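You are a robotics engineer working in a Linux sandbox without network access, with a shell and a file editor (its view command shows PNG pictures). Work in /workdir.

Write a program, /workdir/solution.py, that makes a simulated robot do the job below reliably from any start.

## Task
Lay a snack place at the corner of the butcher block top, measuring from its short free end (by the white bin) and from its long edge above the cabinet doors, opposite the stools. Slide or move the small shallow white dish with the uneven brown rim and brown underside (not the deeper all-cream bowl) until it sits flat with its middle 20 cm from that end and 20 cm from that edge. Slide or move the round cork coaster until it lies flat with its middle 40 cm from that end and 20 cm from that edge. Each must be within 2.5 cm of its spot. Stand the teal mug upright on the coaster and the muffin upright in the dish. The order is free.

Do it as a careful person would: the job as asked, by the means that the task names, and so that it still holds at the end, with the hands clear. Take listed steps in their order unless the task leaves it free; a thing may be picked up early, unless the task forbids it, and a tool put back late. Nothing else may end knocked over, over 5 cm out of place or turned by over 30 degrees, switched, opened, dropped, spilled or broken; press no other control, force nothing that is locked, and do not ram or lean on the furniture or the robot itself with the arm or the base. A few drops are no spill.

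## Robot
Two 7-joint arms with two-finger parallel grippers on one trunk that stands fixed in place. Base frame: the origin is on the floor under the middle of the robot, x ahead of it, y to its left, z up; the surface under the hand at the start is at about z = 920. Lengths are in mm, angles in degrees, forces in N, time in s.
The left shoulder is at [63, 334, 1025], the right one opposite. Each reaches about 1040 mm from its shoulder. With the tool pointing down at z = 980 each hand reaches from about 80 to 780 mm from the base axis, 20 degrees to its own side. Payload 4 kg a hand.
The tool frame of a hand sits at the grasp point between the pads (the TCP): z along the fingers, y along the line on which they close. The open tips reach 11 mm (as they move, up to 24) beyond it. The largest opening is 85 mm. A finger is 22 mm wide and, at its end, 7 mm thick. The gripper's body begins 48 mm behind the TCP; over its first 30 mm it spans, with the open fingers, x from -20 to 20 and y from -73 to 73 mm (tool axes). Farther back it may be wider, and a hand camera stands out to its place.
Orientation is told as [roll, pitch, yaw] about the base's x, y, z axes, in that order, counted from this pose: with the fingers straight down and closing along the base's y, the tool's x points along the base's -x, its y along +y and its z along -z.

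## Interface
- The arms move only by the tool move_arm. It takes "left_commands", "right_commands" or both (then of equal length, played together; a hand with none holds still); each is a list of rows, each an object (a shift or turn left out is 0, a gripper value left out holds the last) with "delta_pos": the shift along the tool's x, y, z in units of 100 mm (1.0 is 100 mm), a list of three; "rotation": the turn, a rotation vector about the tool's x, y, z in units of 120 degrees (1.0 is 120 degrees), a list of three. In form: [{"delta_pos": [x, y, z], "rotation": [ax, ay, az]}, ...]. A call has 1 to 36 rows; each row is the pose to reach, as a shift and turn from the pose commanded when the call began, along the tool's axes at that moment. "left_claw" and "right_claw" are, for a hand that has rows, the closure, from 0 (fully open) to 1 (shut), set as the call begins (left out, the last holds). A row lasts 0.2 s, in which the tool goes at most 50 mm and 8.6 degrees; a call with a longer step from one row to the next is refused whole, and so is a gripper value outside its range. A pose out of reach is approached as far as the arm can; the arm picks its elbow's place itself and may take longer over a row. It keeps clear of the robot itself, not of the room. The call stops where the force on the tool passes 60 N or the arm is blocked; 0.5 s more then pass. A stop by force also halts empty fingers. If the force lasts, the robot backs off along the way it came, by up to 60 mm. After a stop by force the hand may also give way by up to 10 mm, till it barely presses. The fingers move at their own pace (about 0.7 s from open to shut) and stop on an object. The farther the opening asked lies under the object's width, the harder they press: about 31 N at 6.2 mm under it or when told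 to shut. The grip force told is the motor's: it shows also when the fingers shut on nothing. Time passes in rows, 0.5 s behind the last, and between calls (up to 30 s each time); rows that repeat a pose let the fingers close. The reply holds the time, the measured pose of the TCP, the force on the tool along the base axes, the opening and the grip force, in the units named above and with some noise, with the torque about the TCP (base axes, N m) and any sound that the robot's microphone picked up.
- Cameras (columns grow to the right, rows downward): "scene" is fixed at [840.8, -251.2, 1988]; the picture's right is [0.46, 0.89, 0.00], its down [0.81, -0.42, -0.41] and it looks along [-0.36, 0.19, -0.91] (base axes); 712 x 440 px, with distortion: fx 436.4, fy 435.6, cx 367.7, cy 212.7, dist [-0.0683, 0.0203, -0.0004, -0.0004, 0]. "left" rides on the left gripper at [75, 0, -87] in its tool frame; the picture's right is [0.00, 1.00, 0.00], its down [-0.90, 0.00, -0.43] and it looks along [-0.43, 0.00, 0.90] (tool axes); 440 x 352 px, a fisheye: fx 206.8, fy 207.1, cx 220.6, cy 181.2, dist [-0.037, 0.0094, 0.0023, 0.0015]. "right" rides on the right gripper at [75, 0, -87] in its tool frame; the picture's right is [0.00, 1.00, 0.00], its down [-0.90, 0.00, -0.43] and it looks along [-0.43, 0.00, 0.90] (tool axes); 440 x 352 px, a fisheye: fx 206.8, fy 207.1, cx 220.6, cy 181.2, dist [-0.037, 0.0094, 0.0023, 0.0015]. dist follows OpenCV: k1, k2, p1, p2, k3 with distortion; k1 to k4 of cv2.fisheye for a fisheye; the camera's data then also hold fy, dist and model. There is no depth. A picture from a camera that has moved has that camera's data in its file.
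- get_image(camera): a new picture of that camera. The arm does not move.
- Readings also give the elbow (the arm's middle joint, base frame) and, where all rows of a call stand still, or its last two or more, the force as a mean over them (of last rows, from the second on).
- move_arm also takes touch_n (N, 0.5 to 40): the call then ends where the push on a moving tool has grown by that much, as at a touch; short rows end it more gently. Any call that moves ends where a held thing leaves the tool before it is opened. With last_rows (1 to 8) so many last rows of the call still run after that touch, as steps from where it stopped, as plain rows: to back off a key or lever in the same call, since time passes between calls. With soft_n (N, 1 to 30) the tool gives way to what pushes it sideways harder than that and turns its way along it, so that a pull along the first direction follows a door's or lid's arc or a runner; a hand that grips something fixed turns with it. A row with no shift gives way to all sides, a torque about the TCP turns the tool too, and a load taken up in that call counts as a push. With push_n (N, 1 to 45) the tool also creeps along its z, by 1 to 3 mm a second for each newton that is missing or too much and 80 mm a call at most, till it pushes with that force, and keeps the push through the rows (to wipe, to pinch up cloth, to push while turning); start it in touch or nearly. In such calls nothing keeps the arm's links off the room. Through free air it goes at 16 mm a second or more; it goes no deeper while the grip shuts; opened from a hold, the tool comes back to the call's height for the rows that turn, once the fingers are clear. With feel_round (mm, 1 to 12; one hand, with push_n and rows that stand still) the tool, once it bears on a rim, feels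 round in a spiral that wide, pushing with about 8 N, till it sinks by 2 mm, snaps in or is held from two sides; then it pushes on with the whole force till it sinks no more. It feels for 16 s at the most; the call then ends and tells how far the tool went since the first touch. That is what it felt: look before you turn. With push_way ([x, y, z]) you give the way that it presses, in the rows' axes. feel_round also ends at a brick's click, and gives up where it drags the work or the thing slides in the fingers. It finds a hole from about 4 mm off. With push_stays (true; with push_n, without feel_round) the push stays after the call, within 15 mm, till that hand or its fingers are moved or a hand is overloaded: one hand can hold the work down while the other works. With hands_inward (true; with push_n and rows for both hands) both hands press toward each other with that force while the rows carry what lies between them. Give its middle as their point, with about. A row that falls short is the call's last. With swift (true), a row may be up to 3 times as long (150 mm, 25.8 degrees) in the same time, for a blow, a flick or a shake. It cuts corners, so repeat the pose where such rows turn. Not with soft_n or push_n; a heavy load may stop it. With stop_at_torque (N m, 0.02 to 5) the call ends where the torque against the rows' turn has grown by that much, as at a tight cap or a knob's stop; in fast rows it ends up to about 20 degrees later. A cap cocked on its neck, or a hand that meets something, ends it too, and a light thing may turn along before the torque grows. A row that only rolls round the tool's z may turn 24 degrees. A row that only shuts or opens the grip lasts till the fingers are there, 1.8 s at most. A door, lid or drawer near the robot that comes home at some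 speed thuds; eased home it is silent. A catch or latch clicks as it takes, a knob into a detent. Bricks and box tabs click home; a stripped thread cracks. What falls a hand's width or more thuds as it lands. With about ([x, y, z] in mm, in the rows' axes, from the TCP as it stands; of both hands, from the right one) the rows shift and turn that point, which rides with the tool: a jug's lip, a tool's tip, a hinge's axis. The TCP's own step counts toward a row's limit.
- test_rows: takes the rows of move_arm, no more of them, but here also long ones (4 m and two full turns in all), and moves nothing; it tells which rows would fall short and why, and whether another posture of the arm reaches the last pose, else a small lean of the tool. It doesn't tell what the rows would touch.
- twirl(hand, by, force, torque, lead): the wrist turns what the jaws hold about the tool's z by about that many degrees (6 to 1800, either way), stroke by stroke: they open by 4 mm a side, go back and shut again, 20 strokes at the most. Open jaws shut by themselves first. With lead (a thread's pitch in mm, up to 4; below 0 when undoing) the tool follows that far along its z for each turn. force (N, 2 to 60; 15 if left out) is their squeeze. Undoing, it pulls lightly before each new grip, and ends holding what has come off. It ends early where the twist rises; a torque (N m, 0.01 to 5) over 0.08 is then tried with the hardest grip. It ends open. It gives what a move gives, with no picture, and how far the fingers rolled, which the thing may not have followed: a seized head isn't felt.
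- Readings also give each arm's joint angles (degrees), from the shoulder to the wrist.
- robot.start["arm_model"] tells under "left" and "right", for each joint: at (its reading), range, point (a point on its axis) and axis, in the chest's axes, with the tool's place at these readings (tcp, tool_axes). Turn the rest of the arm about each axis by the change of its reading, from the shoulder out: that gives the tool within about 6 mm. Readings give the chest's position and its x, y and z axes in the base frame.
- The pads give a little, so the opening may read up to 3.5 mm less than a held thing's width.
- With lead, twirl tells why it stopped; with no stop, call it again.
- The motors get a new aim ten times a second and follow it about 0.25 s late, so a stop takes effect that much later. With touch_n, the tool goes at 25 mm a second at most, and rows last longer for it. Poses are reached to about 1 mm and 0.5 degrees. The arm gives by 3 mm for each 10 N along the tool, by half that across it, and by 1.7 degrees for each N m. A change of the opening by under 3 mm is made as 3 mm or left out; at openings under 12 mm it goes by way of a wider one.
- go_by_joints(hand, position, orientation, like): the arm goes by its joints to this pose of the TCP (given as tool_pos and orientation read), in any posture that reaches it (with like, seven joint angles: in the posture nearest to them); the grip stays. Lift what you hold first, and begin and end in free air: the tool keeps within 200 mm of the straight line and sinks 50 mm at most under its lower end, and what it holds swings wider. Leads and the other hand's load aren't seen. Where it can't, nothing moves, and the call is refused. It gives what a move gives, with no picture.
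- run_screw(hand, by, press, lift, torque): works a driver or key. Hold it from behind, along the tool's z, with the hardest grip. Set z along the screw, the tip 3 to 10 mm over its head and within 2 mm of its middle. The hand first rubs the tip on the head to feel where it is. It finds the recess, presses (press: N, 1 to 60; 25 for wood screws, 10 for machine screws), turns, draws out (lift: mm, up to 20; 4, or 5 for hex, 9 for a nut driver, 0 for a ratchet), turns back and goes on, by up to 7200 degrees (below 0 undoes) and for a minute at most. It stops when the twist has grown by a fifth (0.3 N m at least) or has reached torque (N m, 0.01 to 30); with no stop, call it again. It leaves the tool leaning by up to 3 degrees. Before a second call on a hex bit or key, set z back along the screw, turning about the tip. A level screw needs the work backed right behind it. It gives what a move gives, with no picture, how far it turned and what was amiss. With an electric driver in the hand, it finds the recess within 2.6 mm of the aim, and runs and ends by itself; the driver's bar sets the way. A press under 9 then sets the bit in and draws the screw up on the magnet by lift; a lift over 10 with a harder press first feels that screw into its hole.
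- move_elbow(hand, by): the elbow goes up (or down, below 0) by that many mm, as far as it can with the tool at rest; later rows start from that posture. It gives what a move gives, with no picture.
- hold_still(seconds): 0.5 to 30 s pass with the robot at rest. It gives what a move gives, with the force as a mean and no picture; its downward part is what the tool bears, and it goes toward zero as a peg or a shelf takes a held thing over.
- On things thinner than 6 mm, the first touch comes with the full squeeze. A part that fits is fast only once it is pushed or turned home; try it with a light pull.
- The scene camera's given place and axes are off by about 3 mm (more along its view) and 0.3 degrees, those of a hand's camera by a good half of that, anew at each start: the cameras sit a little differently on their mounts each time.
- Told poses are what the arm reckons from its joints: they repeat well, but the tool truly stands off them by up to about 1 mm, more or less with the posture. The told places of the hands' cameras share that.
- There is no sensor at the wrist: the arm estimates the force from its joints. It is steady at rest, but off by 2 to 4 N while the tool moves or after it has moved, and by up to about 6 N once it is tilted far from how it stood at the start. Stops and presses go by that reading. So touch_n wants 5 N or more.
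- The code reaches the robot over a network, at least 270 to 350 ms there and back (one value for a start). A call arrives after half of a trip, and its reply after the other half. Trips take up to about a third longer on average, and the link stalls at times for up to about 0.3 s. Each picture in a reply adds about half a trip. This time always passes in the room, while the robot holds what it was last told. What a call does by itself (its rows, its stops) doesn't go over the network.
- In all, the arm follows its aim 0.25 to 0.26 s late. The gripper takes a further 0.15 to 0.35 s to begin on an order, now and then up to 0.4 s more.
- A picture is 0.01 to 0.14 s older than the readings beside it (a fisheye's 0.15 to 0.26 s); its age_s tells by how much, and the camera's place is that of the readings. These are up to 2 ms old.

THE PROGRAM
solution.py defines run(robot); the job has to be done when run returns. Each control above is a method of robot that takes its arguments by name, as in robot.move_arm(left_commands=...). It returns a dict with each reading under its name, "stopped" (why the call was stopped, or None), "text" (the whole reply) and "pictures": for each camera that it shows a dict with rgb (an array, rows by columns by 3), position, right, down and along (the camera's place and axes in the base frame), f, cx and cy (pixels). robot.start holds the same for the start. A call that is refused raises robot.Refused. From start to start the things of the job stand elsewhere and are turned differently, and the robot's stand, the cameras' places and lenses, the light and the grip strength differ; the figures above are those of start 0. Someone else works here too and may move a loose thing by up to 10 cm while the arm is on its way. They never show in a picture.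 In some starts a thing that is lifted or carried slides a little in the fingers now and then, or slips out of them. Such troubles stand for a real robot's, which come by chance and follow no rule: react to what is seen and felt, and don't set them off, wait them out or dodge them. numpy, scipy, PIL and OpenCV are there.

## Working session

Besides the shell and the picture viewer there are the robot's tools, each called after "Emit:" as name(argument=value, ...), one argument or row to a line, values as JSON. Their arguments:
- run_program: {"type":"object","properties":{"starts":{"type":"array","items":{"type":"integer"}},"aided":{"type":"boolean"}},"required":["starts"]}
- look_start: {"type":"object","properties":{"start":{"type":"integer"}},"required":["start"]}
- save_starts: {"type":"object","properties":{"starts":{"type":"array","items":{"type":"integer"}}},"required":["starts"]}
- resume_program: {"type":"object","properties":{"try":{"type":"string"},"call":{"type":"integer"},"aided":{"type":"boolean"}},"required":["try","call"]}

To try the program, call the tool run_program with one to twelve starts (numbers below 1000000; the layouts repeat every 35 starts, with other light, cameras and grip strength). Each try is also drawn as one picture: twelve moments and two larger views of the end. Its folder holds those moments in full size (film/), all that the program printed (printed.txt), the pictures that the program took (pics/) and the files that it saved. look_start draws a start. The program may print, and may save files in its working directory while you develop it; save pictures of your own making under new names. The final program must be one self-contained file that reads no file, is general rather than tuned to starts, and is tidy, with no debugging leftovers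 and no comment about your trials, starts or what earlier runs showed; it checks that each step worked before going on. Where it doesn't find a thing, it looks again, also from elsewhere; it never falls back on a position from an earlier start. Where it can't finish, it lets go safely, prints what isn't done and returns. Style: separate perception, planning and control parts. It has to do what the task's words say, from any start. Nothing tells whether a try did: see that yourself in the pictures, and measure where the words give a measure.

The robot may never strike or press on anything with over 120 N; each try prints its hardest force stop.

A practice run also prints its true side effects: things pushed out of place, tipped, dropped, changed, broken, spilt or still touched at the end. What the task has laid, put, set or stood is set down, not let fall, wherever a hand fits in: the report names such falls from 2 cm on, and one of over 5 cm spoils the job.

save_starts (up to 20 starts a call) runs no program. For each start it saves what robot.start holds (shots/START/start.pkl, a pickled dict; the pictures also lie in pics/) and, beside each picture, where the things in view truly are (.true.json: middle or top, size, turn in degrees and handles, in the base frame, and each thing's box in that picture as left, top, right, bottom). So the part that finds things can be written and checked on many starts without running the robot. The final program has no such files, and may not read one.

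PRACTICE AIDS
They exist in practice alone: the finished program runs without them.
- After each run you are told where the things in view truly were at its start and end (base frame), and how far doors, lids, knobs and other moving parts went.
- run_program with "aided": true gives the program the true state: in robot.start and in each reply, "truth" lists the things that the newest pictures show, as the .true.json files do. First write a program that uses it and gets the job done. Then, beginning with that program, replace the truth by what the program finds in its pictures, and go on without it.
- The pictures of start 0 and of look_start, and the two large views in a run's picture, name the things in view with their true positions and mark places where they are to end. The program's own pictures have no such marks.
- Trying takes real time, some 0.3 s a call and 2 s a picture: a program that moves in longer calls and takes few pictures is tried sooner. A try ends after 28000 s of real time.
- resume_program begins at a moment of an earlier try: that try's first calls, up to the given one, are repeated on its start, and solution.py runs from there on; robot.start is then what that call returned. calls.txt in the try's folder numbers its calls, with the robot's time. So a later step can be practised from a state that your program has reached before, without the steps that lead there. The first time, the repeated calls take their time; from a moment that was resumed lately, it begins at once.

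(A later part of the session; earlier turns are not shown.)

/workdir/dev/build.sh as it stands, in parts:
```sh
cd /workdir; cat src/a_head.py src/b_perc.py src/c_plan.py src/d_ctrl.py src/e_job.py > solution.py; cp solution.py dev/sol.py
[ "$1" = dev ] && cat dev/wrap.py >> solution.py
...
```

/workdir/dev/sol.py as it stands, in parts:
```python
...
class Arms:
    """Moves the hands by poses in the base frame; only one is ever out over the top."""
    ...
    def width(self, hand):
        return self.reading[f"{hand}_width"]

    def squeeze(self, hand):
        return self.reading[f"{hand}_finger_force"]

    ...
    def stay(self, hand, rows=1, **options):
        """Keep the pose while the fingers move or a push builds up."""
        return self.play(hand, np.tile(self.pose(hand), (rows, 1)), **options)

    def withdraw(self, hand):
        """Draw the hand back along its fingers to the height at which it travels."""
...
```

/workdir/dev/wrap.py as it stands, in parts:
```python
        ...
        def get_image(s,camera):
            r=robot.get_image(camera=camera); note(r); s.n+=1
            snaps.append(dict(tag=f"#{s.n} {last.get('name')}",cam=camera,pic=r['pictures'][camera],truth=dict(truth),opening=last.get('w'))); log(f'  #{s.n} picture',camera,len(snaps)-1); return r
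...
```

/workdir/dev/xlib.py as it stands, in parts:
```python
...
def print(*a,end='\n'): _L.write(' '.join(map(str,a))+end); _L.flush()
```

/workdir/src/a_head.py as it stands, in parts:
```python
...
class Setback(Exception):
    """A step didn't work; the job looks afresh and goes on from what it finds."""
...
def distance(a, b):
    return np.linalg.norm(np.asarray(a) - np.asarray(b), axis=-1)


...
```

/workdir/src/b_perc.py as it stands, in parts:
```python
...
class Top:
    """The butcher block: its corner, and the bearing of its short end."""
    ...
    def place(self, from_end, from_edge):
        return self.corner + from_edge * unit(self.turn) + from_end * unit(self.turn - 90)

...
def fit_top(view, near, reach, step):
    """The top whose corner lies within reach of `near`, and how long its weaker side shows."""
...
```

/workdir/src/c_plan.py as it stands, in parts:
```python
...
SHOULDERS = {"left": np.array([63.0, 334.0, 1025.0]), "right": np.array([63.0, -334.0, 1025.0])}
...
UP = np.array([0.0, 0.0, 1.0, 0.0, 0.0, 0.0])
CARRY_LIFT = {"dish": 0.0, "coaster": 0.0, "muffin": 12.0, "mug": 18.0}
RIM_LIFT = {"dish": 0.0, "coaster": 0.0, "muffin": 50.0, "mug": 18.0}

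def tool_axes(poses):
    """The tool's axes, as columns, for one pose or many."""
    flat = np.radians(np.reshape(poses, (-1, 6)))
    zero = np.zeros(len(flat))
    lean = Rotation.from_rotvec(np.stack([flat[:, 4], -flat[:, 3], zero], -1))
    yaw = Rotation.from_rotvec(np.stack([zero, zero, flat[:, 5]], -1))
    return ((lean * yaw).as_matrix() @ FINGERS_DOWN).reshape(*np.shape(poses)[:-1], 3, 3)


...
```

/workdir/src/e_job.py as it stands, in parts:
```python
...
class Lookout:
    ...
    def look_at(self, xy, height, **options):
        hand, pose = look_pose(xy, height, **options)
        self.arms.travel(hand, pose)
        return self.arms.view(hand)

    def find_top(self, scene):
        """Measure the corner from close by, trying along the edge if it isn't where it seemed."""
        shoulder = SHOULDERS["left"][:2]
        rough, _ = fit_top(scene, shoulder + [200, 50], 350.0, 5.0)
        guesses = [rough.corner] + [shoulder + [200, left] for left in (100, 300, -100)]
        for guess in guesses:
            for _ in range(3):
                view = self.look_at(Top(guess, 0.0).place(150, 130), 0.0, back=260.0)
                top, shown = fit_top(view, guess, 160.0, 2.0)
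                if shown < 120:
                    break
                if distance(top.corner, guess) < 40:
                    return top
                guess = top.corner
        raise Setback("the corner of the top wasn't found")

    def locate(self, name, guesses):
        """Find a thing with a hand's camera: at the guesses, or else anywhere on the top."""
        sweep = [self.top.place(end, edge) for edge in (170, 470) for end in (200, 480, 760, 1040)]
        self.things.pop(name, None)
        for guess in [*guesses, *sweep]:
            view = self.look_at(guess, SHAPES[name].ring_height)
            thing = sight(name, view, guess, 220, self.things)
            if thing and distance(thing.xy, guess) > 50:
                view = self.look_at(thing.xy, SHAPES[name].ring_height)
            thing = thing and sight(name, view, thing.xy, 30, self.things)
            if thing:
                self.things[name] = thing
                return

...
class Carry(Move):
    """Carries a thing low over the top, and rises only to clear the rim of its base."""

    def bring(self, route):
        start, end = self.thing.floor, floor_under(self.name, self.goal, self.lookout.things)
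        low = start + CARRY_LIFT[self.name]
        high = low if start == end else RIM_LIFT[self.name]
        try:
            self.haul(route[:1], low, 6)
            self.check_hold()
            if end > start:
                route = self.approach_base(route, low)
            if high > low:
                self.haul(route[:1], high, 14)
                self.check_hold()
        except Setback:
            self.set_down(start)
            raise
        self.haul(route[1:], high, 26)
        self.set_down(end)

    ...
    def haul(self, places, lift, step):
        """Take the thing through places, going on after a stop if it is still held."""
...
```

Emit:
resume_program(
  try="020_start19",
  call=62,
  aided=true,
)

```text
start 19: the program ran to its end; ended at 164 s after 18 calls; force stops 0; side effects: none; picture: runs/022_start19/film.png
truly, at the start (base frame, mm): game dish middle [642.0, 87.0, 941.0], turned 96.0 degrees; butcher block top top [780.0, -270.0, 920.0], turned 90.0 degrees; coaster middle [660.0, -250.0, 923.0], turned 90.0 degrees; mug middle [413.0, -458.0, 968.0], turned 9.0 degrees; muffin middle [847.0, -18.0, 957.0], turned -64.0 degrees; sponge middle [610.0, -340.0, 934.0]; spoon middle [721.0, -440.0, 923.0], turned 98.0 degrees
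truly, at the end (base frame, mm): game dish middle [475.0, 255.0, 941.0], turned 106.0 degrees; butcher block top top [780.0, -270.0, 920.0], turned 90.0 degrees; coaster middle [660.0, -250.0, 923.0], turned 90.0 degrees; mug middle [413.0, -458.0, 968.0], turned 9.0 degrees; muffin middle [687.0, 132.0, 957.0], turned -89.0 degrees
130.2 [ 848.  -16. 1006.] [ -1.  -0. -15.] 0 -66.0 63.6 3.2 
132.2 [ 8.250e+02 -1.000e+00  1.005e+03] [ -1.  -0. -15.] 1 -65.0 63.6 2.9 
133.4 [ 802.   11. 1005.] [ -0.  -0. -15.] 1 -63.0 63.6 2.9 
134.7 [ 780.   25. 1005.] [ -0.  -0. -14.] 1 -62.0 63.6 2.9 
135.9 [ 758.   40. 1005.] [ -1.  -0. -15.] 1 -60.0 63.6 3.1 
137.1 [ 735.   50. 1005.] [ -1.  -0. -14.] 1 -58.0 63.6 2.6 
138.3 [ 712.   66. 1005.] [  7.  -3. -47.] 0 -57.0 62.4 0.0 
139.0 [ 711.   67. 1005.] [  8.  -3. -48.] 0 -57.0 62.4 0.1 stopped in row 1 (right hand):
140.4 [ 668.   92. 1006.] [ 15.   1. -49.] 0 -73.0 62.4 0.6 
142.4 [ 645.  106. 1004.] [ 22.   5. -47.] 0 -88.0 62.4 0.4 
143.6 [ 622.  120. 1006.] [ 35.   4. -49.] 0 -108.0 62.4 0.1 
144.8 [ 600.  133. 1005.] [ 51.  -1. -48.] 0 -126.0 62.4 0.2 
146.1 [ 578.  146. 1004.] [ 72. -14. -47.] 0 -127.0 62.4 0.0 
150.4 [ 845.  -18. 1006.] [-147.  135.  -48.] 0 -63.0 62.4 0.1 
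154.6 [ 579.  150. 1005.] [110. -21. -48.] 0 -87.0 61.9 0.0 
158.8 [ 846.  -20. 1005.] [-155.  146.  -48.] 0 -77.0 62.4 0.2 
163.4 [ 579.  150. 1005.] [108. -18. -48.] 0 -89.0 61.9 0.0
```

```bash
cd /workdir && for s in 1 3 22 43 5 28 19; do echo == $s; awk '/GRIP mug/{f=1} /GRIP (coaster|dish|muffin)/{f=0} f' runs/020_start$s/log.txt | grep -E 'GRIP|SHIFT|rows=' | sed -E 's/ +/ /g; s/j3 -?[0-9]+//; s/\| mug//; s/(left|right) rows//' | awk '/claw.: 1.0/{g=1} /GRIP/{print} g' | head -7 | cut -c1-150; done; grep -c 'rows=' runs/020_start1/log.txt; grep -E 'GRIP|PRINT' runs/020_start1/log.txt runs/020_start22/log.txt | cut -c1-150
```

```text
== 1
GRIP mug [ 305.7 -441.5] [474.1 59.7] ('right', 0, 0, 180.0, -35, 0.0) rel 108
 #139 t=278.3 =1 {'right_claw': 1.0} [290.7, -470.2, 998.8] F [0.5, -1.8, 0.8] w 6.1 31.0   [ 303.6 -437.5] z968.0 tilt0 yaw86.0 
 #140 t=280.1 =5 {} [289.0, -469.6, 1016.5] F [0.2, -0.5, -4.8] w 6.1 31.3   [ 302. -436.5] z984.0 tilt2 yaw87.0 
 #142 t=286.1 =23 {} [446.8, -110.3, 1015.4] F [-0.7, -2.4, -4.7] w 6.1 31.3   [426. -82.2] z983.0 tilt2 yaw145.0 
 #144 t=289.4 =9 {} [498.4, 33.9, 1015.6] F [-0.7, -1.8, -3.2] w 6.1 31.2   [473.5 58.5] z983.0 tilt2 yaw154.0 
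 #145 t=291.9 =13 {'touch_n': 5} [498.4, 33.6, 1007.1] F [0.5, -0.1, -2.4] w 6.1 31.3   [473.5 57.5] z975.0 tilt1 yaw154.0 STOP stopped in row 9 (righ
 #146 t=293.6 =1 {'right_claw': 0.6} [498.7, 34.5, 1007.0] F [0.0, -0.7, -0.3] w 33.8 0.1   [474.5 57.5] z975.0 tilt0 yaw154.0 
== 3
GRIP mug [ 514.5 -520. ] [520.9 8.2] ('right', 0, 0, 180.0, -35, 0.0) rel 110
 #115 t=235.4 =1 {'right_claw': 1.0} [500.3, -550.3, 998.7] F [0.7, -0.1, 2.3] w 5.9 38.5   [ 513. -518.5] z968.0 tilt1 yaw87.0 
 #116 t=237.2 =5 {} [500.1, -549.6, 1016.0] F [1.3, 1.3, -2.7] w 5.9 38.2   [ 513. -517.5] z984.0 tilt2 yaw87.0 
 #118 t=242.8 =21 {} [532.9, -175.5, 1015.1] F [0.4, 1.3, -2.9] w 5.9 38.0   [ 520.3 -143.2] z982.0 tilt2 yaw129.0 
 #120 t=246.0 =9 {} [541.5, -20.5, 1016.1] F [1.3, -0.3, -2.4] w 5.9 38.6   [521.6 7.3] z983.0 tilt2 yaw143.0 
 #121 t=248.5 =13 {'touch_n': 5} [541.6, -20.9, 1007.9] F [-0.1, 0.5, -0.9] w 5.9 37.4   [520.6 7.3] z975.0 tilt1 yaw143.0 STOP stopped in row 8 (righ
 #122 t=250.1 =1 {'right_claw': 0.6} [541.0, -20.4, 1008.3] F [1.1, 1.6, 1.0] w 34.0 0.1   [522.4 6. ] z975.0 tilt0 yaw142.0 
== 22
GRIP mug [ 506.7 -136. ] [529.1 107.2] ('left', 8, 0, 180.0, -35, 0.0) rel 179
 #131 t=282.9 =1 {'left_claw': 1.0} [485.1, -160.5, 997.8] F [-2.3, 1.1, 2.0] w 6.7 34.8   [ 511.4 -136.6] z968.0 tilt1 yaw-57.0 
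 #132 t=284.7 =5 {} [486.0, -161.4, 1014.8] F [-0.3, 0.2, -3.5] w 6.7 34.5   [ 512.4 -137.6] z985.0 tilt1 yaw-57.0 
 #134 t=287.3 =6 {} [495.9, -65.5, 1016.8] F [0.4, -0.4, -4.9] w 6.7 34.7   [519.5 -39.1] z987.0 tilt1 yaw-50.0 
 #137 t=291.1 =8 {} [513.7, 76.7, 1015.6] F [-0.4, -1.1, -3.8] w 6.7 34.7   [530.4 108.7] z985.0 tilt1 yaw-37.0 
 #138 t=293.8 =13 {'touch_n': 5} [513.8, 75.5, 1005.0] F [-0.2, 0.9, -2.1] w 6.7 35.3   [530.4 107.7] z975.0 tilt1 yaw-37.0 STOP stopped in row 9 (lef
 #139 t=295.2 =1 {'left_claw': 0.6} [513.9, 75.5, 1005.2] F [0.1, -0.4, -0.4] w 34.4 0.1   [530.2 106.5] z975.0 tilt0 yaw-36.0 
== 43
GRIP mug [ 325.1 -367.6] [368.5 159.6] ('right', 0, 0, 180.0, -35, 0.0) rel 115
 #129 t=262.5 =1 {'right_claw': 1.0} [320.8, -401.7, 998.7] F [-1.8, -1.1, 1.4] w 6.4 34.6   [ 326.3 -367.4] z968.0 tilt1 yaw109.0 
 #130 t=264.3 =5 {} [320.3, -401.4, 1015.1] F [-0.2, -0.6, -4.6] w 6.4 34.9   [ 325.3 -367.4] z983.0 tilt2 yaw109.0 
 #132 t=270.1 =22 {} [383.0, -12.4, 1016.2] F [0.2, -1.0, -3.7] w 6.4 34.7   [357.8 10. ] z984.0 tilt2 yaw165.0 
 #134 t=273.3 =9 {} [398.3, 141.3, 1015.4] F [0.2, -1.9, -2.7] w 6.4 34.7   [370.5 160.6] z979.0 tilt2 yaw176.0 
 #135 t=275.8 =13 {'touch_n': 5} [399.2, 141.4, 1011.0] F [-0.3, -0.7, -3.1] w 6.4 35.0   [371.5 160.6] z975.0 tilt2 yaw176.0 STOP stopped in row 7 (r
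 #136 t=277.3 =11 {'touch_n': 5} [398.9, 141.5, 1011.0] F [-0.2, -1.0, -3.9] w 6.4 35.0   [370.5 160.6] z975.0 tilt2 yaw176.0 STOP stopped in row 4 (r
== 5
GRIP mug [ 474.8 -289.5] [474.2 2.7] ('right', 0, 0, 180.0, -35, 0.0) rel 86
 #130 t=266.3 =1 {'right_claw': 1.0} [481.0, -322.3, 999.0] F [0.9, 0.5, 2.6] w 6.3 39.7   [ 477. -286.4] z968.0 tilt0 yaw96.0 
 #131 t=268.0 =4 {} [480.8, -322.7, 1015.2] F [1.2, 1.4, -3.7] w 6.3 40.2   [ 477. -287.4] z983.0 tilt2 yaw96.0 
 #133 t=270.9 =8 {} [489.9, -177.1, 1015.6] F [1.3, 1.1, -5.5] w 6.3 40.4   [ 474.9 -144.8] z983.0 tilt2 yaw114.0 
 #135 t=274.1 =9 {} [496.4, -24.2, 1016.3] F [1.5, -0.2, -3.7] w 6.3 39.4   [474.3 3.8] z983.0 tilt2 yaw129.0 
 #136 t=276.7 =14 {'touch_n': 5} [496.8, -25.5, 1006.9] F [0.8, 0.9, -3.4] w 6.3 39.8   [474.3 2.8] z975.0 tilt1 yaw129.0 STOP stopped in row 9 (right
 #137 t=278.8 =1 {'right_claw': 0.6} [496.3, -24.9, 1006.9] F [1.1, 0.8, -1.2] w 33.9 0.1   [474.3 0.8] z975.0 tilt0 yaw129.0 
== 28
GRIP mug [ 236.4 -354.6] [374.4 -42.6] ('right', 0, -60, 180.0, 35, 0.0) rel 175
 #109 t=230.5 =1 {'right_claw': 1.0} [269.6, -343.1, 998.3] F [-1.6, -1.1, 2.8] w 6.3 34.5   [ 236.6 -356. ] z968.0 tilt0 yaw-77.0 
 #110 t=232.3 =5 {} [271.3, -343.4, 1015.6] F [-0.8, 0.4, -2.0] w 6.3 34.5   [ 238.6 -355. ] z984.0 tilt2 yaw-77.0 
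 #112 t=236.1 =11 {} [331.6, -155.7, 1015.9] F [-0.7, 0.0, -1.0] w 6.3 34.4   [ 312.8 -185.7] z984.0 tilt2 yaw-39.0 
 #114 t=239.3 =9 {} [385.0, -8.4, 1015.2] F [0.3, 0.1, -2.1] w 6.3 34.5   [373.5 -42.5] z983.0 tilt2 yaw-26.0 
 #115 t=241.9 =13 {'touch_n': 5} [385.2, -8.7, 1006.8] F [-0.8, 0.9, -2.2] w 6.3 34.5   [373.5 -42.5] z975.0 tilt1 yaw-26.0 STOP stopped in row 9 (rig
 #116 t=243.6 =1 {'right_claw': 0.6} [385.2, -8.8, 1006.8] F [-0.6, 0.7, -0.1] w 33.9 0.0   [373.5 -41.5] z975.0 tilt0 yaw-26.0 
== 19
GRIP mug [ 397.9 -462.4] [472.9 53.6] ('right', 0, 0, 180.0, -35, 0.0) rel 33
 #215 t=413.8 =1 {'right_claw': 1.0} [384.3, -492.9, 998.6] F [-0.9, 0.3, 3.1] w 5.5 33.9   [ 395.6 -459. ] z968.0 tilt1 yaw6.0 
 #216 t=415.6 =5 {} [384.1, -492.8, 1015.4] F [-0.2, 0.2, -3.1] w 5.5 33.7   [ 395.6 -460. ] z984.0 tilt1 yaw6.0 
 #218 t=421.2 =21 {} [469.4, -128.0, 1016.6] F [0.6, 0.3, -1.6] w 5.5 33.8   [450.4 -98.4] z983.0 tilt2 yaw57.0 
 #220 t=424.3 =9 {} [496.7, 28.5, 1014.9] F [0.5, 0.8, -2.8] w 5.5 33.8   [472. 53.8] z981.0 tilt2 yaw69.0 
 #221 t=426.7 =13 {'touch_n': 5} [497.1, 27.5, 1008.7] F [-1.0, 1.1, -1.5] w 5.2 34.0   [472. 52.8] z975.0 tilt1 yaw69.0 STOP stopped in row 8 (right 
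 #222 t=428.3 =9 {'touch_n': 5} [497.7, 27.5, 1007.9] F [-0.6, 1.2, -0.7] w 5.2 34.1   [473. 52.8] z975.0 tilt1 yaw69.0 STOP stopped in row 4 (right h
81
runs/020_start1/log.txt:GRIP dish [499.7  81.5] [474.9 259.7] ('left', 22, 0, 90, 0.0, 0.0) rel False
runs/020_start1/log.txt:GRIP muffin [ 816.7 -309.5] [480.9 257.7] ('right', 24, 20, 180.0, 0.0, 62.3) rel 78
runs/020_start1/log.txt:GRIP coaster [ 662.7 -249.5] [473.1  59.7] ('right', 0, 0, 180.0, 0.0, 0.0) rel False
runs/020_start1/log.txt:GRIP coaster [480.1  50.7] [473.1  59.7] ('left', 0, 0, 180.0, 0.0, 0.0) rel False
runs/020_start1/log.txt:GRIP mug [ 305.7 -441.5] [474.1  59.7] ('right', 0, 0, 180.0, -35, 0.0) rel 108
runs/020_start1/log.txt:PRINT The snack place is laid.
runs/020_start22/log.txt:GRIP dish [558.7  18. ] [522.9 310.2] ('left', 22, 0, 90, 0.0, 0.0) rel False
runs/020_start22/log.txt:PRINT Looking afresh: the dish is no longer where it was seen.
runs/020_start22/log.txt:GRIP dish [639.7  67. ] [522.9 310.2] ('left', 22, 0, 90, 0.0, 0.0) rel False
runs/020_start22/log.txt:GRIP muffin [907.7  18. ] [529.9 311.2] ('right', 54, -10, 180.0, 0.0, 62.3) rel 83
runs/020_start22/log.txt:GRIP coaster [ 709.7 -197. ] [521.1 110.2] ('right', 10, 0, 180.0, 0.0, 0.0) rel False
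runs/020_start22/log.txt:GRIP mug [ 506.7 -136. ] [529.1 107.2] ('left', 8, 0, 180.0, -35, 0.0) rel 179
runs/020_start22/log.txt:PRINT The snack place is laid.
```

```bash
cd /workdir && cat > dev/ed.py <<'EOF'
def sub(path, old, new, count=1):
    s=open(path).read(); assert old in s, (path, old[:60]); open(path,'w').write(s.replace(old,new,count))
def between(path, a, b, new):
    s=open(path).read(); i=s.index(a); j=s.index(b,i) if b else len(s); open(path,'w').write(s[:i]+new+s[j:])
H,P,C,D,E=('src/a_head.py','src/b_perc.py','src/c_plan.py','src/d_ctrl.py','src/e_job.py')
EOF
python - <<'EOF'
import sys; sys.path.insert(0,'dev')
from ed import *
between(E,'    def find_top','    def locate','''    def find_top(self, scene):
        """Measure the corner from close by till two views agree; search the edge if need be."""
        shoulder = SHOULDERS["left"][:2]
        guess = fit_top(scene, shoulder + [200, 50], 350.0, 5.0)[0].corner
        corners = [guess]
        for left in (100, 300, -100, 200, 0, 400):
            view = self.look_at(Top(guess, 0.0).place(150, 130), 0.0, back=260.0)
            top, shown = fit_top(view, guess, 160.0, 2.0)
            if shown < 70:
                guess = shoulder + [200, left]
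            elif distance(top.corner, corners).min() < 25:
                return top
            else:
                guess = top.corner
                corners.append(guess)
        raise Setback("the corner of the top wasn't found")

''')
between(C,'CARRY_LIFT =','\n\n\ndef tool_axes','''
# How high things are carried.  A muffin that slips has to come clear of the fingers, which
# would otherwise drag it over; over its base, each has to clear the rim.
CARRY_LIFT = {"dish": 0.0, "coaster": 0.0, "muffin": 44.0, "mug": 15.0}
RIM_LIFT = {"dish": 0.0, "coaster": 0.0, "muffin": 50.0, "mug": 22.0}''')
sub(E,'self.haul(route[:1], low, 6)','self.haul(route[:1], low, 8)')
sub(E,'"""Carries a thing low over the top, and rises only to clear the rim of its base."""','"""Carries a thing low over the top, a little higher where it crosses the rim of its base."""')
EOF
bash dev/build.sh dev; for f in runs/020_*/log.txt; do grep -m2 '^top' $f | tail -1 | cut -c1-90; done
```

```text
1271 solution.py
top (Top(corner=array([276.6, 461.4]), turn=-0.5), np.float64(282.2644405133193))
top (Top(corner=array([272.9, 456.6]), turn=0.0), np.float64(295.0898865097099))
top (Top(corner=array([324.6, 512. ]), turn=-0.5), np.float64(231.2025152900153))
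top (Top(corner=array([172.4, 360.4]), turn=0.0), np.float64(287.4500533557601))
top (Top(corner=array([322.4, 410.9]), turn=-0.5), np.float64(295.2811630790432))
top (Top(corner=array([172. , 561.3]), turn=-0.5), np.float64(131.50168576339877))
top (Top(corner=array([274.7, 408.4]), turn=-0.5), np.float64(298.0715955346823))
top (Top(corner=array([173.1, 564.3]), turn=-1.0), np.float64(114.7240624187721))
```

Emit:
run_program(
  starts=[8,19,2,4,6,7,9,10,11,12,13,14],
  aided=true,
)

```text
start 8: the program ran to its end; ended at 303 s after 155 calls; force stops 0; side effects: none; picture: runs/023_start8/film.png
truly, at the start (base frame, mm): game dish middle [532.0, 335.0, 941.0], turned -126.0 degrees; butcher block top top [680.0, -170.0, 920.0], turned 90.0 degrees; coaster middle [560.0, -150.0, 923.0], turned 90.0 degrees; mug middle [317.0, -350.0, 968.0], turned 112.0 degrees; muffin middle [734.0, 54.0, 957.0], turned -23.0 degrees; sponge middle [510.0, -240.0, 934.0]; spoon middle [621.0, -340.0, 923.0], turned 98.0 degrees
truly, at the end (base frame, mm): game dish middle [370.0, 363.0, 941.0], turned -115.0 degrees; butcher block top top [680.0, -170.0, 920.0], turned 90.0 degrees; coaster middle [368.0, 159.0, 923.0], turned 128.0 degrees; mug middle [352.0, 155.0, 975.0], turned -163.0 degrees; muffin middle [373.0, 365.0, 964.0], turned 10.0 degrees; jerky pouch middle [315.0, -1005.0, 1020.0], turned -180.0 degrees; mints pouch middle [300.0, -1050.0, 1017.0], turned -180.0 degrees; wooden catch-all bowl middle [315.0, -1050.0, 970.0], turned 90.0 degrees
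Looking afresh: the mug is no longer where it was seen.
The snack place is laid.

start 19: the program ran to its end; ended at 367 s after 188 calls; force stops 0; side effects: none; picture: runs/023_start19/film.png
truly, at the start (base frame, mm): game dish middle [642.0, 87.0, 941.0], turned 96.0 degrees; butcher block top top [780.0, -270.0, 920.0], turned 90.0 degrees; coaster middle [660.0, -250.0, 923.0], turned 90.0 degrees; mug middle [413.0, -458.0, 968.0], turned 9.0 degrees; muffin middle [847.0, -18.0, 957.0], turned -64.0 degrees; sponge middle [610.0, -340.0, 934.0]; spoon middle [721.0, -440.0, 923.0], turned 98.0 degrees
truly, at the end (base frame, mm): game dish middle [475.0, 254.0, 941.0], turned 111.0 degrees; butcher block top top [780.0, -270.0, 920.0], turned 90.0 degrees; coaster middle [477.0, 48.0, 923.0], turned 125.0 degrees; mug middle [485.0, 65.0, 975.0], turned 68.0 degrees; muffin middle [483.0, 252.0, 964.0], turned -56.0 degrees
Looking afresh: the dish is no longer where it was seen.
Looking afresh: the muffin shifted in the fingers.
The snack place is laid.

start 2: the program ran to its end; ended at 328 s after 168 calls; force stops 0; side effects: muffin broken; picture: runs/023_start2/film.png
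truly, at the start (base frame, mm): game dish middle [518.0, 254.0, 941.0], turned 133.0 degrees; butcher block top top [780.0, -170.0, 920.0], turned 90.0 degrees; coaster middle [660.0, -150.0, 923.0], turned 90.0 degrees; mug middle [493.0, -252.0, 968.0], turned -76.0 degrees; muffin middle [806.0, 4.0, 957.0], turned -156.0 degrees; sponge middle [610.0, -240.0, 934.0]
truly, at the end (base frame, mm): game dish middle [474.0, 359.0, 941.0], turned 145.0 degrees; butcher block top top [780.0, -170.0, 920.0], turned 90.0 degrees; coaster middle [471.0, 160.0, 923.0], turned 121.0 degrees; mug middle [488.0, 153.0, 975.0], turned -32.0 degrees; muffin middle [475.0, 358.0, 964.0], turned -120.0 degrees; jerky pouch middle [415.0, -1005.0, 1020.0], turned -180.0 degrees; wooden catch-all bowl middle [415.0, -1050.0, 970.0], turned 90.0 degrees
The snack place is laid.

start 4: the program ran to its end; ended at 304 s after 156 calls; force stops 0; side effects: none; picture: runs/023_start4/film.png
truly, at the start (base frame, mm): game dish middle [654.0, 116.0, 941.0], turned -158.0 degrees; butcher block top top [680.0, -220.0, 920.0], turned 90.0 degrees; coaster middle [560.0, -200.0, 923.0], turned 90.0 degrees; mug middle [372.0, -30.0, 968.0], turned -17.0 degrees; muffin middle [631.0, -26.0, 957.0], turned -90.0 degrees; sponge middle [510.0, -290.0, 934.0]; spoon middle [621.0, -390.0, 923.0], turned 98.0 degrees; bowl middle [600.0, -530.0, 951.0], turned 90.0 degrees
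truly, at the end (base frame, mm): game dish middle [371.0, 314.0, 941.0], turned -129.0 degrees; butcher block top top [680.0, -220.0, 920.0], turned 90.0 degrees; coaster middle [372.0, 111.0, 923.0], turned 130.0 degrees; mug middle [393.0, 109.0, 975.0], turned -4.0 degrees; muffin middle [375.0, 315.0, 964.0], turned -61.0 degrees; jerky pouch middle [315.0, -1055.0, 1020.0], turned -180.0 degrees; wooden catch-all bowl middle [315.0, -1100.0, 970.0], turned 90.0 degrees
The snack place is laid.

start 6: the program ran to its end; ended at 332 s after 162 calls; force stops 0; side effects: none; picture: runs/023_start6/film.png
truly, at the start (base frame, mm): game dish middle [514.0, 256.0, 941.0], turned -128.0 degrees; butcher block top top [830.0, -170.0, 920.0], turned 90.0 degrees; coaster middle [710.0, -150.0, 923.0], turned 90.0 degrees; mug middle [500.0, -338.0, 968.0], turned 59.0 degrees; muffin middle [883.0, -64.0, 957.0], turned 81.0 degrees; sponge middle [660.0, -240.0, 934.0]; spoon middle [771.0, -340.0, 923.0], turned 98.0 degrees
truly, at the end (base frame, mm): game dish middle [523.0, 360.0, 941.0], turned -123.0 degrees; butcher block top top [830.0, -170.0, 920.0], turned 90.0 degrees; coaster middle [520.0, 158.0, 923.0], turned 121.0 degrees; mug middle [517.0, 179.0, 975.0], turned 105.0 degrees; muffin middle [524.0, 363.0, 964.0], turned 117.0 degrees; jerky pouch middle [465.0, -1005.0, 1020.0], turned -180.0 degrees
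Looking afresh: the dish is no longer where it was seen.
The snack place is laid.

start 7: the program ran to its end; ended at 288 s after 149 calls; force stops 0; side effects: none; picture: runs/023_start7/film.png
truly, at the start (base frame, mm): game dish middle [644.0, -31.0, 941.0], turned 137.0 degrees; butcher block top top [830.0, -270.0, 920.0], turned 90.0 degrees; coaster middle [710.0, -250.0, 923.0], turned 90.0 degrees; mug middle [398.0, -100.0, 968.0], turned 153.0 degrees; muffin middle [816.0, -93.0, 957.0], turned 99.0 degrees; sponge middle [660.0, -340.0, 934.0]
truly, at the end (base frame, mm): game dish middle [525.0, 257.0, 941.0], turned 158.0 degrees; butcher block top top [830.0, -270.0, 920.0], turned 90.0 degrees; coaster middle [523.0, 53.0, 923.0], turned 122.0 degrees; mug middle [506.0, 53.0, 975.0], turned 171.0 degrees; muffin middle [528.0, 256.0, 964.0], turned 132.0 degrees
The snack place is laid.

start 9: the program ran to its end; ended at 308 s after 150 calls; force stops 0; side effects: none; picture: runs/023_start9/film.png
truly, at the start (base frame, mm): game dish middle [618.0, 229.0, 941.0], turned 118.0 degrees; butcher block top top [730.0, -270.0, 920.0], turned 90.0 degrees; coaster middle [610.0, -250.0, 923.0], turned 90.0 degrees; mug middle [426.0, -212.0, 968.0], turned -78.0 degrees; muffin middle [783.0, -260.0, 957.0], turned -131.0 degrees; sponge middle [560.0, -340.0, 934.0]; spoon middle [671.0, -440.0, 923.0], turned 98.0 degrees
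truly, at the end (base frame, mm): game dish middle [420.0, 259.0, 941.0], turned 118.0 degrees; butcher block top top [730.0, -270.0, 920.0], turned 90.0 degrees; coaster middle [418.0, 55.0, 923.0], turned 127.0 degrees; mug middle [432.0, 42.0, 975.0], turned -49.0 degrees; muffin middle [422.0, 259.0, 964.0], turned -78.0 degrees
The snack place is laid.

start 10: the program ran to its end; ended at 393 s after 203 calls; force stops 0; side effects: none; picture: runs/023_start10/film.png
truly, at the start (base frame, mm): game dish middle [408.0, 89.0, 941.0], turned 8.0 degrees; butcher block top top [680.0, -220.0, 920.0], turned 90.0 degrees; coaster middle [560.0, -200.0, 923.0], turned 90.0 degrees; mug middle [242.0, -209.0, 968.0], turned -177.0 degrees; muffin middle [776.0, -276.0, 957.0], turned -111.0 degrees; sponge middle [510.0, -290.0, 934.0]; spoon middle [621.0, -390.0, 923.0], turned 98.0 degrees; bowl middle [600.0, -530.0, 951.0], turned 90.0 degrees
truly, at the end (base frame, mm): game dish middle [368.0, 313.0, 941.0], turned 22.0 degrees; butcher block top top [680.0, -220.0, 920.0], turned 90.0 degrees; coaster middle [364.0, 109.0, 923.0], turned 131.0 degrees; mug middle [349.0, 100.0, 975.0], turned -143.0 degrees; muffin middle [369.0, 314.0, 964.0], turned -38.0 degrees; jerky pouch middle [315.0, -1055.0, 1020.0], turned -180.0 degrees; wooden catch-all bowl middle [315.0, -1100.0, 970.0], turned 90.0 degrees
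Looking afresh: the muffin slipped out of the fingers.
Looking afresh: the muffin shifted in the fingers.
The snack place is laid.

start 11: the program ran to its end; ended at 358 s after 173 calls; force stops 0; side effects: none; picture: runs/023_start11/film.png
truly, at the start (base frame, mm): game dish middle [815.0, 107.0, 941.0], turned 8.0 degrees; butcher block top top [780.0, -320.0, 920.0], turned 90.0 degrees; coaster middle [660.0, -300.0, 923.0], turned 90.0 degrees; mug middle [324.0, -529.0, 968.0], turned -75.0 degrees; muffin middle [798.0, -40.0, 957.0], turned 98.0 degrees; sponge middle [610.0, -390.0, 934.0]
truly, at the end (base frame, mm): game dish middle [476.0, 206.0, 941.0], turned 4.0 degrees; butcher block top top [780.0, -320.0, 920.0], turned 90.0 degrees; coaster middle [479.0, 3.0, 923.0], turned 126.0 degrees; mug middle [499.0, 0.0, 975.0], turned -3.0 degrees; muffin middle [483.0, 210.0, 964.0], turned 120.0 degrees
Looking afresh: the muffin is no longer where it was seen.
The snack place is laid.

start 12: the program ran to its end; ended at 314 s after 156 calls; force stops 0; side effects: none; picture: runs/023_start12/film.png
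truly, at the start (base frame, mm): game dish middle [584.0, -68.0, 941.0], turned -166.0 degrees; butcher block top top [780.0, -270.0, 920.0], turned 90.0 degrees; coaster middle [660.0, -250.0, 923.0], turned 90.0 degrees; mug middle [458.0, -242.0, 968.0], turned -108.0 degrees; muffin middle [688.0, 94.0, 957.0], turned -14.0 degrees; sponge middle [610.0, -340.0, 934.0]
truly, at the end (base frame, mm): game dish middle [476.0, 259.0, 941.0], turned -140.0 degrees; butcher block top top [780.0, -270.0, 920.0], turned 90.0 degrees; coaster middle [472.0, 57.0, 923.0], turned 125.0 degrees; mug middle [480.0, 42.0, 975.0], turned -77.0 degrees; muffin middle [478.0, 260.0, 964.0], turned -2.0 degrees
The snack place is laid.

start 13: the program ran to its end; ended at 302 s after 151 calls; force stops 0; side effects: none; picture: runs/023_start13/film.png
truly, at the start (base frame, mm): game dish middle [783.0, 3.0, 941.0], turned -176.0 degrees; butcher block top top [780.0, -220.0, 920.0], turned 90.0 degrees; coaster middle [660.0, -200.0, 923.0], turned 90.0 degrees; mug middle [371.0, -277.0, 968.0], turned 145.0 degrees; muffin middle [651.0, -45.0, 957.0], turned 171.0 degrees; sponge middle [610.0, -290.0, 934.0]
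truly, at the end (base frame, mm): game dish middle [475.0, 310.0, 941.0], turned -155.0 degrees; butcher block top top [780.0, -220.0, 920.0], turned 90.0 degrees; coaster middle [475.0, 108.0, 923.0], turned 124.0 degrees; mug middle [458.0, 107.0, 975.0], turned -179.0 degrees; muffin middle [479.0, 313.0, 964.0], turned -158.0 degrees
Looking afresh: the right hand didn't get where it was sent: stopped in row 2 (right hand): the held thing lef
The snack place is laid.

start 14: the program ran to its end; ended at 326 s after 164 calls; force stops 0; side effects: none; picture: runs/023_start14/film.png
truly, at the start (base frame, mm): game dish middle [623.0, 251.0, 941.0], turned 80.0 degrees; butcher block top top [780.0, -170.0, 920.0], turned 90.0 degrees; coaster middle [660.0, -150.0, 923.0], turned 90.0 degrees; mug middle [357.0, -327.0, 968.0], turned 102.0 degrees; muffin middle [677.0, 0.0, 957.0], turned 42.0 degrees; sponge middle [610.0, -240.0, 934.0]
truly, at the end (base frame, mm): game dish middle [473.0, 362.0, 941.0], turned 93.0 degrees; butcher block top top [780.0, -170.0, 920.0], turned 90.0 degrees; coaster middle [469.0, 156.0, 923.0], turned 122.0 degrees; mug middle [455.0, 169.0, 975.0], turned 152.0 degrees; muffin middle [473.0, 365.0, 964.0], turned 75.0 degrees; jerky pouch middle [415.0, -1005.0, 1020.0], turned -180.0 degrees; wooden catch-all bowl middle [415.0, -1050.0, 970.0], turned 90.0 degrees
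The snack place is laid.
```

```bash
cd /workdir && cat > dev/seg.sh <<'EOF'
# usage: seg.sh run name [n]  : the lines from closing on to release, for each grip of the thing
awk -v N="$2" '/GRIP/{f=($2==N); g=0; if(f)print} f&&/touch_n/{g=1} f&&g&&/rows=|SHIFT|PRINT/{print} /joints/{g=0}' runs/$1/log.txt | sed -E 's/ +/ /g; s/j3 -?[0-9]+//; s/\| [a-z]+//; s/(left|right) rows//; s/stopped in row//; s/(left|right)_claw/c/' | cut -c1-165 | head -${3:-60}
EOF
bash dev/seg.sh 023_start2 muffin; echo; bash dev/seg.sh 023_start10 muffin; echo; bash dev/seg.sh 023_start19 muffin 18; grep -B6 -A2 'PRINT Looking' runs/023_start13/log.txt | cut -c1-250
```

```text
GRIP muffin [807.5 4.5] [476.5 360.5] ('right', 36, 20, 180.0, 0.0, 64.7) rel 160
 #55 t=116.2 =8 {'touch_n': 8} [808.2, 6.7, 969.4] F [0.0, 1.2, -0.1] w 85.3 0.0   [806. 4.] z957.0 tilt0 yaw-156.0 
 #56 t=118.0 =1 {'c': 0.24} [807.3, 5.6, 974.1] F [-1.9, 0.2, 3.6] w 60.0 15.1   [807. 6.] z958.0 tilt0 yaw-156.0 
 #57 t=118.8 =2 {} [808.3, 6.4, 969.2] F [-0.1, 2.4, -1.7] w 65.2 2.0   [807. 6.] z960.0 tilt0 yaw-156.0 STOP  1 (right hand): the held thing left the tool; the comm
 #58 t=120.2 =2 {} [808.3, 6.5, 968.9] F [-0.1, 2.4, -1.8] w 65.5 2.4   [807. 6.] z960.0 tilt0 yaw-156.0 
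 #60 t=123.1 =8 {} [808.4, 5.7, 1014.7] F [-0.2, 2.3, -1.1] w 65.5 1.9   [808. 5.] z1005.0 tilt0 yaw-156.0 
SHIFT 0.1
 #62 t=128.0 =18 {} [579.9, 248.6, 1012.1] F [0.9, 1.1, -0.6] w 65.5 1.8   [579. 248.] z1003.0 tilt0 yaw-132.0 
SHIFT 0.7
 #64 t=129.6 =1 {} [581.4, 249.2, 1020.4] F [-0.2, 1.8, -1.5] w 65.5 2.0   [581. 248.] z1011.0 tilt0 yaw-132.0 
SHIFT 0.6
 #66 t=132.7 =9 {} [476.3, 359.8, 1019.3] F [-1.1, -0.3, 0.0] w 65.5 2.1   [476. 359.] z1010.0 tilt0 yaw-121.0 
SHIFT 0.9
 #68 t=135.6 =8 {} [475.7, 360.2, 977.8] F [0.2, 1.2, -0.4] w 65.5 2.3   [475. 359.] z968.0 tilt0 yaw-121.0 
 #69 t=137.2 =1 {'c': 0.0} [475.7, 360.1, 978.6] F [-1.4, 1.5, -0.5] w 85.3 0.1   [475. 358.] z964.0 tilt0 yaw-120.0 
 #70 t=139.6 =8 {} [461.8, 288.2, 1080.2] F [1.1, 0.0, -0.5] w 85.3 0.2   [475. 358.] z964.0 tilt0 yaw-120.0 

GRIP muffin [ 778.7 -275.5] [369. 313.8] ('right', 18, -10, 180.0, 0.0, 62.3) rel 73
 #57 t=122.6 =8 {'touch_n': 8} [777.2, -275.5, 969.6] F [-0.8, -0.1, -1.9] w 85.2 0.1   [ 776. -276.] z957.0 tilt0 yaw-111.0 
 #58 t=124.2 =1 {'c': 0.27} [776.8, -275.1, 971.3] F [-1.3, -0.8, 1.1] w 65.3 5.9   [ 777. -276.] z957.0 tilt0 yaw-111.0 
 #59 t=125.4 =2 {} [776.7, -275.1, 971.5] F [-1.3, -0.8, 0.9] w 64.8 4.2   [ 777. -276.] z957.0 tilt0 yaw-111.0 
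 #60 t=126.7 =2 {} [776.8, -275.1, 971.5] F [-1.3, -0.8, 0.9] w 64.8 3.5   [ 777. -276.] z957.0 tilt0 yaw-111.0 
 #62 t=129.6 =8 {} [777.1, -275.7, 1012.0] F [-0.6, -0.1, -3.8] w 64.3 3.7   [ 777. -276.] z998.0 tilt0 yaw-111.0 
SHIFT 0.8
 #64 t=136.4 =32 {} [480.8, 143.1, 1016.8] F [-1.1, 0.0, -0.7] w 62.9 0.4   [499. 112.] z961.0 tilt15 yaw-68.0 STOP  28 (right hand): the held thing left the tool; t
 #65 t=137.9 =1 {'c': 0.0} [480.9, 143.4, 1016.6] F [-0.7, 0.4, -3.0] w 85.2 0.0   [504. 103.] z957.0 tilt0 yaw-68.0 
 #66 t=139.6 =4 {} [463.5, 130.9, 1080.8] F [0.0, 0.4, -1.1] w 85.2 0.0   [504. 103.] z957.0 tilt0 yaw-68.0 
PRINT Looking afresh: the muffin slipped out of the fingers.
GRIP muffin [504.7 104.5] [369. 313.8] ('left', 12, -20, 180.0, 0.0, 64.7) rel 159
 #81 t=168.1 =8 {'touch_n': 8} [503.6, 105.2, 970.4] F [-0.5, 1.6, 0.1] w 85.2 0.1   [504. 103.] z957.0 tilt0 yaw-68.0 
 #82 t=170.4 =1 {'c': 0.24} [503.5, 105.2, 972.8] F [-3.1, 1.1, 3.8] w 67.7 6.4   [505. 103.] z957.0 tilt0 yaw-68.0 
 #83 t=171.7 =2 {} [503.5, 105.2, 972.6] F [-3.0, 1.1, 3.6] w 67.7 6.6   [505. 103.] z957.0 tilt0 yaw-68.0 
 #85 t=174.8 =8 {} [503.4, 104.9, 1012.1] F [-2.2, 0.6, -2.8] w 66.7 5.1   [507. 102.] z993.0 tilt12 yaw-67.0 
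SHIFT 9.8
SHIFT 9.9
 #88 t=177.8 =6 {} [504.0, 105.2, 979.8] F [-2.2, 0.8, 0.3] w 66.7 5.2   [507. 103.] z961.0 tilt11 yaw-67.0 
 #89 t=179.3 =1 {'c': 0.0} [504.0, 105.2, 979.8] F [-2.3, 1.0, 0.5] w 85.2 0.0   [514. 98.] z958.0 tilt0 yaw-59.0 
 #90 t=181.3 =6 {} [489.6, 121.5, 1080.1] F [-0.9, 1.2, -1.2] w 85.2 0.0   [514. 99.] z957.0 tilt0 yaw-59.0 
PRINT Looking afresh: the muffin shifted in the fingers.
GRIP muffin [513.7 99.5] [369. 313.8] ('right', 18, 0, 180.0, 0.0, 62.3) rel 76
 #109 t=220.4 =8 {'touch_n': 8} [513.5, 99.4, 969.1] F [-1.4, 2.2, -1.6] w 85.2 0.1   [514. 99.] z957.0 tilt0 yaw-59.0 
 #110 t=221.8 =1 {'c': 0.27} [513.6, 99.5, 971.9] F [-2.3, 0.4, 1.4] w 65.3 5.6   [514. 99.] z957.0 tilt0 yaw-59.0 
 #111 t=223.0 =2 {} [513.6, 99.5, 971.8] F [-1.9, 0.7, 0.8] w 64.8 4.0   [514. 99.] z957.0 tilt0 yaw-59.0 
 #112 t=224.3 =2 {} [513.6, 99.5, 971.8] F [-1.9, 0.6, 0.8] w 64.8 4.7   [514. 99.] z957.0 tilt0 yaw-59.0 
 #114 t=227.1 =8 {} [513.3, 99.6, 1012.6] F [-0.9, -0.5, -4.6] w 64.3 3.3   [514. 99.] z998.0 tilt0 yaw-59.0 
SHIFT 0.4
 #116 t=229.8 =7 {} [450.9, 192.9, 1013.6] F [-0.4, 0.0, -3.3] w 64.3 3.8   [451. 193.] z999.0 tilt0 yaw-50.0 
SHIFT 0.5
 #118 t=231.4 =1 {} [451.6, 192.3, 1019.9] F [-0.9, -0.2, -2.9] w 64.3 3.7   [452. 192.] z1006.0 tilt0 yaw-50.0 
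SHIFT 0.6
 #120 t=234.4 =8 {} [368.6, 314.0, 1020.4] F [-0.7, -0.5, -1.4] w 64.3 3.2   [369. 314.] z1006.0 tilt0 yaw-39.0 
SHIFT 0.4
 #122 t=237.4 =8 {} [368.5, 314.0, 978.5] F [-0.9, 0.1, 0.3] w 64.3 3.6   [369. 314.] z964.0 tilt0 yaw-39.0 
 #123 t=238.8 =1 {'c': 0.0} [368.7, 314.0, 976.9] F [-0.8, 0.1, -1.0] w 85.2 0.1   [369. 314.] z964.0 tilt0 yaw-38.0 
 #124 t=241.0 =7 {} [354.3, 283.9, 1080.4] F [-0.2, 0.6, -1.1] w 85.2 0.0   [369. 314.] z964.0 tilt0 yaw-38.0 

GRIP muffin [849.9 -15.4] [477.9 253.6] ('right', 42, 10, 180.0, 0.0, 62.3) rel 84
 #72 t=153.5 =8 {'touch_n': 8} [847.8, -15.8, 970.1] F [-1.5, 0.2, 2.3] w 85.2 0.1   [847. -18.] z957.0 tilt0 yaw-64.0 
 #73 t=155.1 =1 {'c': 0.27} [847.8, -16.5, 971.7] F [-1.9, -0.4, 4.1] w 63.6 3.6   [848. -16.] z957.0 tilt0 yaw-66.0 
 #74 t=156.3 =2 {} [847.8, -16.5, 971.7] F [-1.8, -0.3, 4.1] w 63.6 3.9   [848. -16.] z957.0 tilt0 yaw-66.0 
 #76 t=159.2 =8 {} [847.8, -15.1, 1012.2] F [-1.1, 0.5, -0.5] w 64.8 1.1   [848. -13.] z991.0 tilt12 yaw-67.0 
SHIFT inf
SHIFT inf
 #79 t=160.9 =6 {} [847.8, -14.8, 1010.5] F [-1.4, -0.1, 2.1] w 62.4 0.6   [852. 7.] z957.0 tilt0 yaw-66.0 STOP  1 (right hand): the held thing left the tool; the co
 #80 t=162.4 =1 {'c': 0.0} [847.7, -15.1, 1010.1] F [-1.2, 0.8, 0.4] w 85.2 0.1   [852. 7.] z957.0 tilt0 yaw-66.0 
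 #81 t=164.5 =6 {} [794.3, -48.3, 1080.9] F [-0.6, 0.9, 1.5] w 85.2 0.0   [852. 7.] z957.0 tilt0 yaw-66.0 
PRINT Looking afresh: the muffin shifted in the fingers.
GRIP muffin [852.9 8.6] [477.9 253.6] ('left', 42, -10, 180.0, 0.0, 64.7) rel 148
 #96 t=192.1 =8 {'touch_n': 8} [851.7, 8.0, 968.9] F [0.3, 0.8, -0.5] w 85.2 0.0   [852. 7.] z957.0 tilt0 yaw-66.0 
 #97 t=194.7 =1 {'c': 0.24} [851.6, 7.2, 968.7] F [1.0, 1.1, -1.6] w 66.0 12.2   [856. 5.] z958.0 tilt0 yaw-67.0 STOP  1 (left hand): the held thing left the tool; t
 #98 t=195.9 =2 {} [851.8, 7.2, 968.6] F [1.2, 1.0, -1.3] w 64.0 3.5   [856. 5.] z958.0 tilt0 yaw-67.0 
 #99 t=197.2 =2 {} [851.8, 7.2, 968.6] F [1.1, 1.1, -1.4] w 64.0 3.7   [856. 5.] z958.0 tilt0 yaw-67.0 
 #101 t=200.0 =8 {} [853.0, 7.0, 1014.3] F [1.2, 0.8, -1.4] w 64.0 4.1   [857. 5.] z1003.0 tilt0 yaw-67.0 
SHIFT 0.1
  #90 t=184.3 right rows=9 {'touch_n': 6} [659.3, -199.4, 950.3] F [-1.0, -0.6, 1.7] w 34.6 0.2 j3 -2 | coaster [ 660. -200.] z923.0 tilt0 yaw90.0 STOP stopped in row 9 (right hand): the force on the tool changed by as much as   
  #91 t=186.3 right rows=6 {'push_n': 10} [659.4, -199.3, 950.3] F [-3.3, -1.2, 10.2] w 34.6 0.8 j3 -2 | coaster [ 660. -200.] z923.0 tilt0 yaw90.0   
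  #92 t=192.9 right rows=29 {'push_n': 10} [475.8, 108.2, 950.3] F [1.8, -4.3, 10.9] w 35.3 2.0 j3 -10 | coaster [481. 104.] z923.0 tilt0 yaw124.0   
  #93 t=194.0 right rows=3 {} [471.7, 110.5, 950.5] F [0.1, -1.5, 2.7] w 33.8 0.2 j3 -10 | coaster [475. 108.] z923.0 tilt0 yaw124.0 STOP stopped in row 2 (right hand): the held thing left the tool; the commanded   
  #94 t=195.0 right rows=1 {'right_claw': 0.6} [471.7, 110.5, 950.5] F [0.4, -1.3, 1.2] w 33.8 0.0 j3 -10 | coaster [475. 108.] z923.0 tilt0 yaw124.0   
  #95 t=197.4 right rows=8 {} [471.3, 110.2, 1079.8] F [0.3, 0.2, 0.4] w 33.8 0.0 j3 -10 | coaster [475. 108.] z923.0 tilt0 yaw124.0   
PRINT Looking afresh: the right hand didn't get where it was sent: stopped in row 2 (right hand): the held thing left the tool; the commanded pose is now the measured one.
  #96 t=200.7 right joints [582.7, -401.2, 1133.0] off 0.5 [-7, 31, 2, 48, -1, 100, 1] like [-7, 31, 0, 49, 0, 100, 0] 
  #97 t=204.2 right joints [241.4, -736.0, 1189.9] off 0.6 [-65, 19, 2, 56, -1, 104, 1] like [-66, 19, 0, 57, 0, 104, 0] 
```

```bash
cd /workdir && cat > dev/e9.py <<'EOF'

def run(robot):
    a=Arms(robot); hand='right'; np.set_printoptions(suppress=True,precision=1)
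    def st(tag):
        t=[t for t in (lambda x:x['things'] if isinstance(x,dict) else x)(a.reading['truth']) if t['name']=='muffin'][0]
        p=np.array(a.reading['right_tool_pos']); print(tag,a.reading['time_s'],p,t['centre'],t['size'],t['tilt'],a.width(hand),a.squeeze(hand),a.reading['right_wrist_force'][2],(a.reading['stopped'] or '')[:20])
    a.stay(hand,opening=64.7); st('shut')
    for k in range(3): a.stay(hand,2); st(k)
    a.stay(hand,opening=85); st('open'); a.withdraw(hand); robot.get_image(camera=hand)
EOF
cp dev/sol.py solution.py; cat dev/e9.py >> solution.py; cat runs/023_start2/printed.txt; ls runs/023_start2
```

```text
The snack place is laid.
calls.txt
film
film.png
log.txt
pics
printed.txt
snaps.pkl
solution.py
```

Emit:
resume_program(
  try="023_start2",
  call=55,
  aided=true,
)

```text
start 2: the program ran to its end; ended at 126 s after 7 calls; force stops 0; side effects: muffin broken; picture: runs/024_start2/film.png
truly, at the start (base frame, mm): game dish middle [518.0, 254.0, 941.0], turned 133.0 degrees; butcher block top top [780.0, -170.0, 920.0], turned 90.0 degrees; coaster middle [660.0, -150.0, 923.0], turned 90.0 degrees; mug middle [493.0, -252.0, 968.0], turned -76.0 degrees; muffin middle [806.0, 4.0, 957.0], turned -156.0 degrees; sponge middle [610.0, -240.0, 934.0]
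truly, at the end (base frame, mm): game dish middle [474.0, 359.0, 941.0], turned 145.0 degrees; butcher block top top [780.0, -170.0, 920.0], turned 90.0 degrees; coaster middle [660.0, -150.0, 923.0], turned 90.0 degrees; mug middle [493.0, -252.0, 968.0], turned -76.0 degrees; muffin middle [807.0, 5.0, 957.0], turned -155.0 degrees; sponge middle [610.0, -240.0, 934.0]; spoon middle [721.0, -340.0, 923.0], turned 98.0 degrees; placemat middle [1075.0, 95.0, 921.0], its own corners [[1245.0, -156.0, 922.0], [1250.0, 343.0, 922.0], [905.0, 346.0, 922.0], [900.0, -153.0, 922.0]], 100% lying open
shut 118.0 [807.5   5.6 974.1] [807.0, 6.0, 958.0] [75.0, 75.0, 75.0] 0 60.0 14.9 3.6 
0 118.8 [808.    6.6 969.2] [807.0, 6.0, 960.0] [75.0, 75.0, 75.0] 0 65.2 2.3 -1.7 stopped in row 1 (ri
1 120.2 [808.    6.7 968.9] [807.0, 6.0, 960.0] [75.0, 75.0, 75.0] 0 65.5 2.2 -1.8 
2 121.4 [808.    6.7 968.9] [807.0, 6.0, 960.0] [75.0, 75.0, 75.0] 0 65.5 2.5 -1.8 
open 123.0 [808.    6.6 969.1] [807.0, 5.0, 957.0] [75.0, 75.0, 75.0] 0 85.3 0.1 -0.9
```

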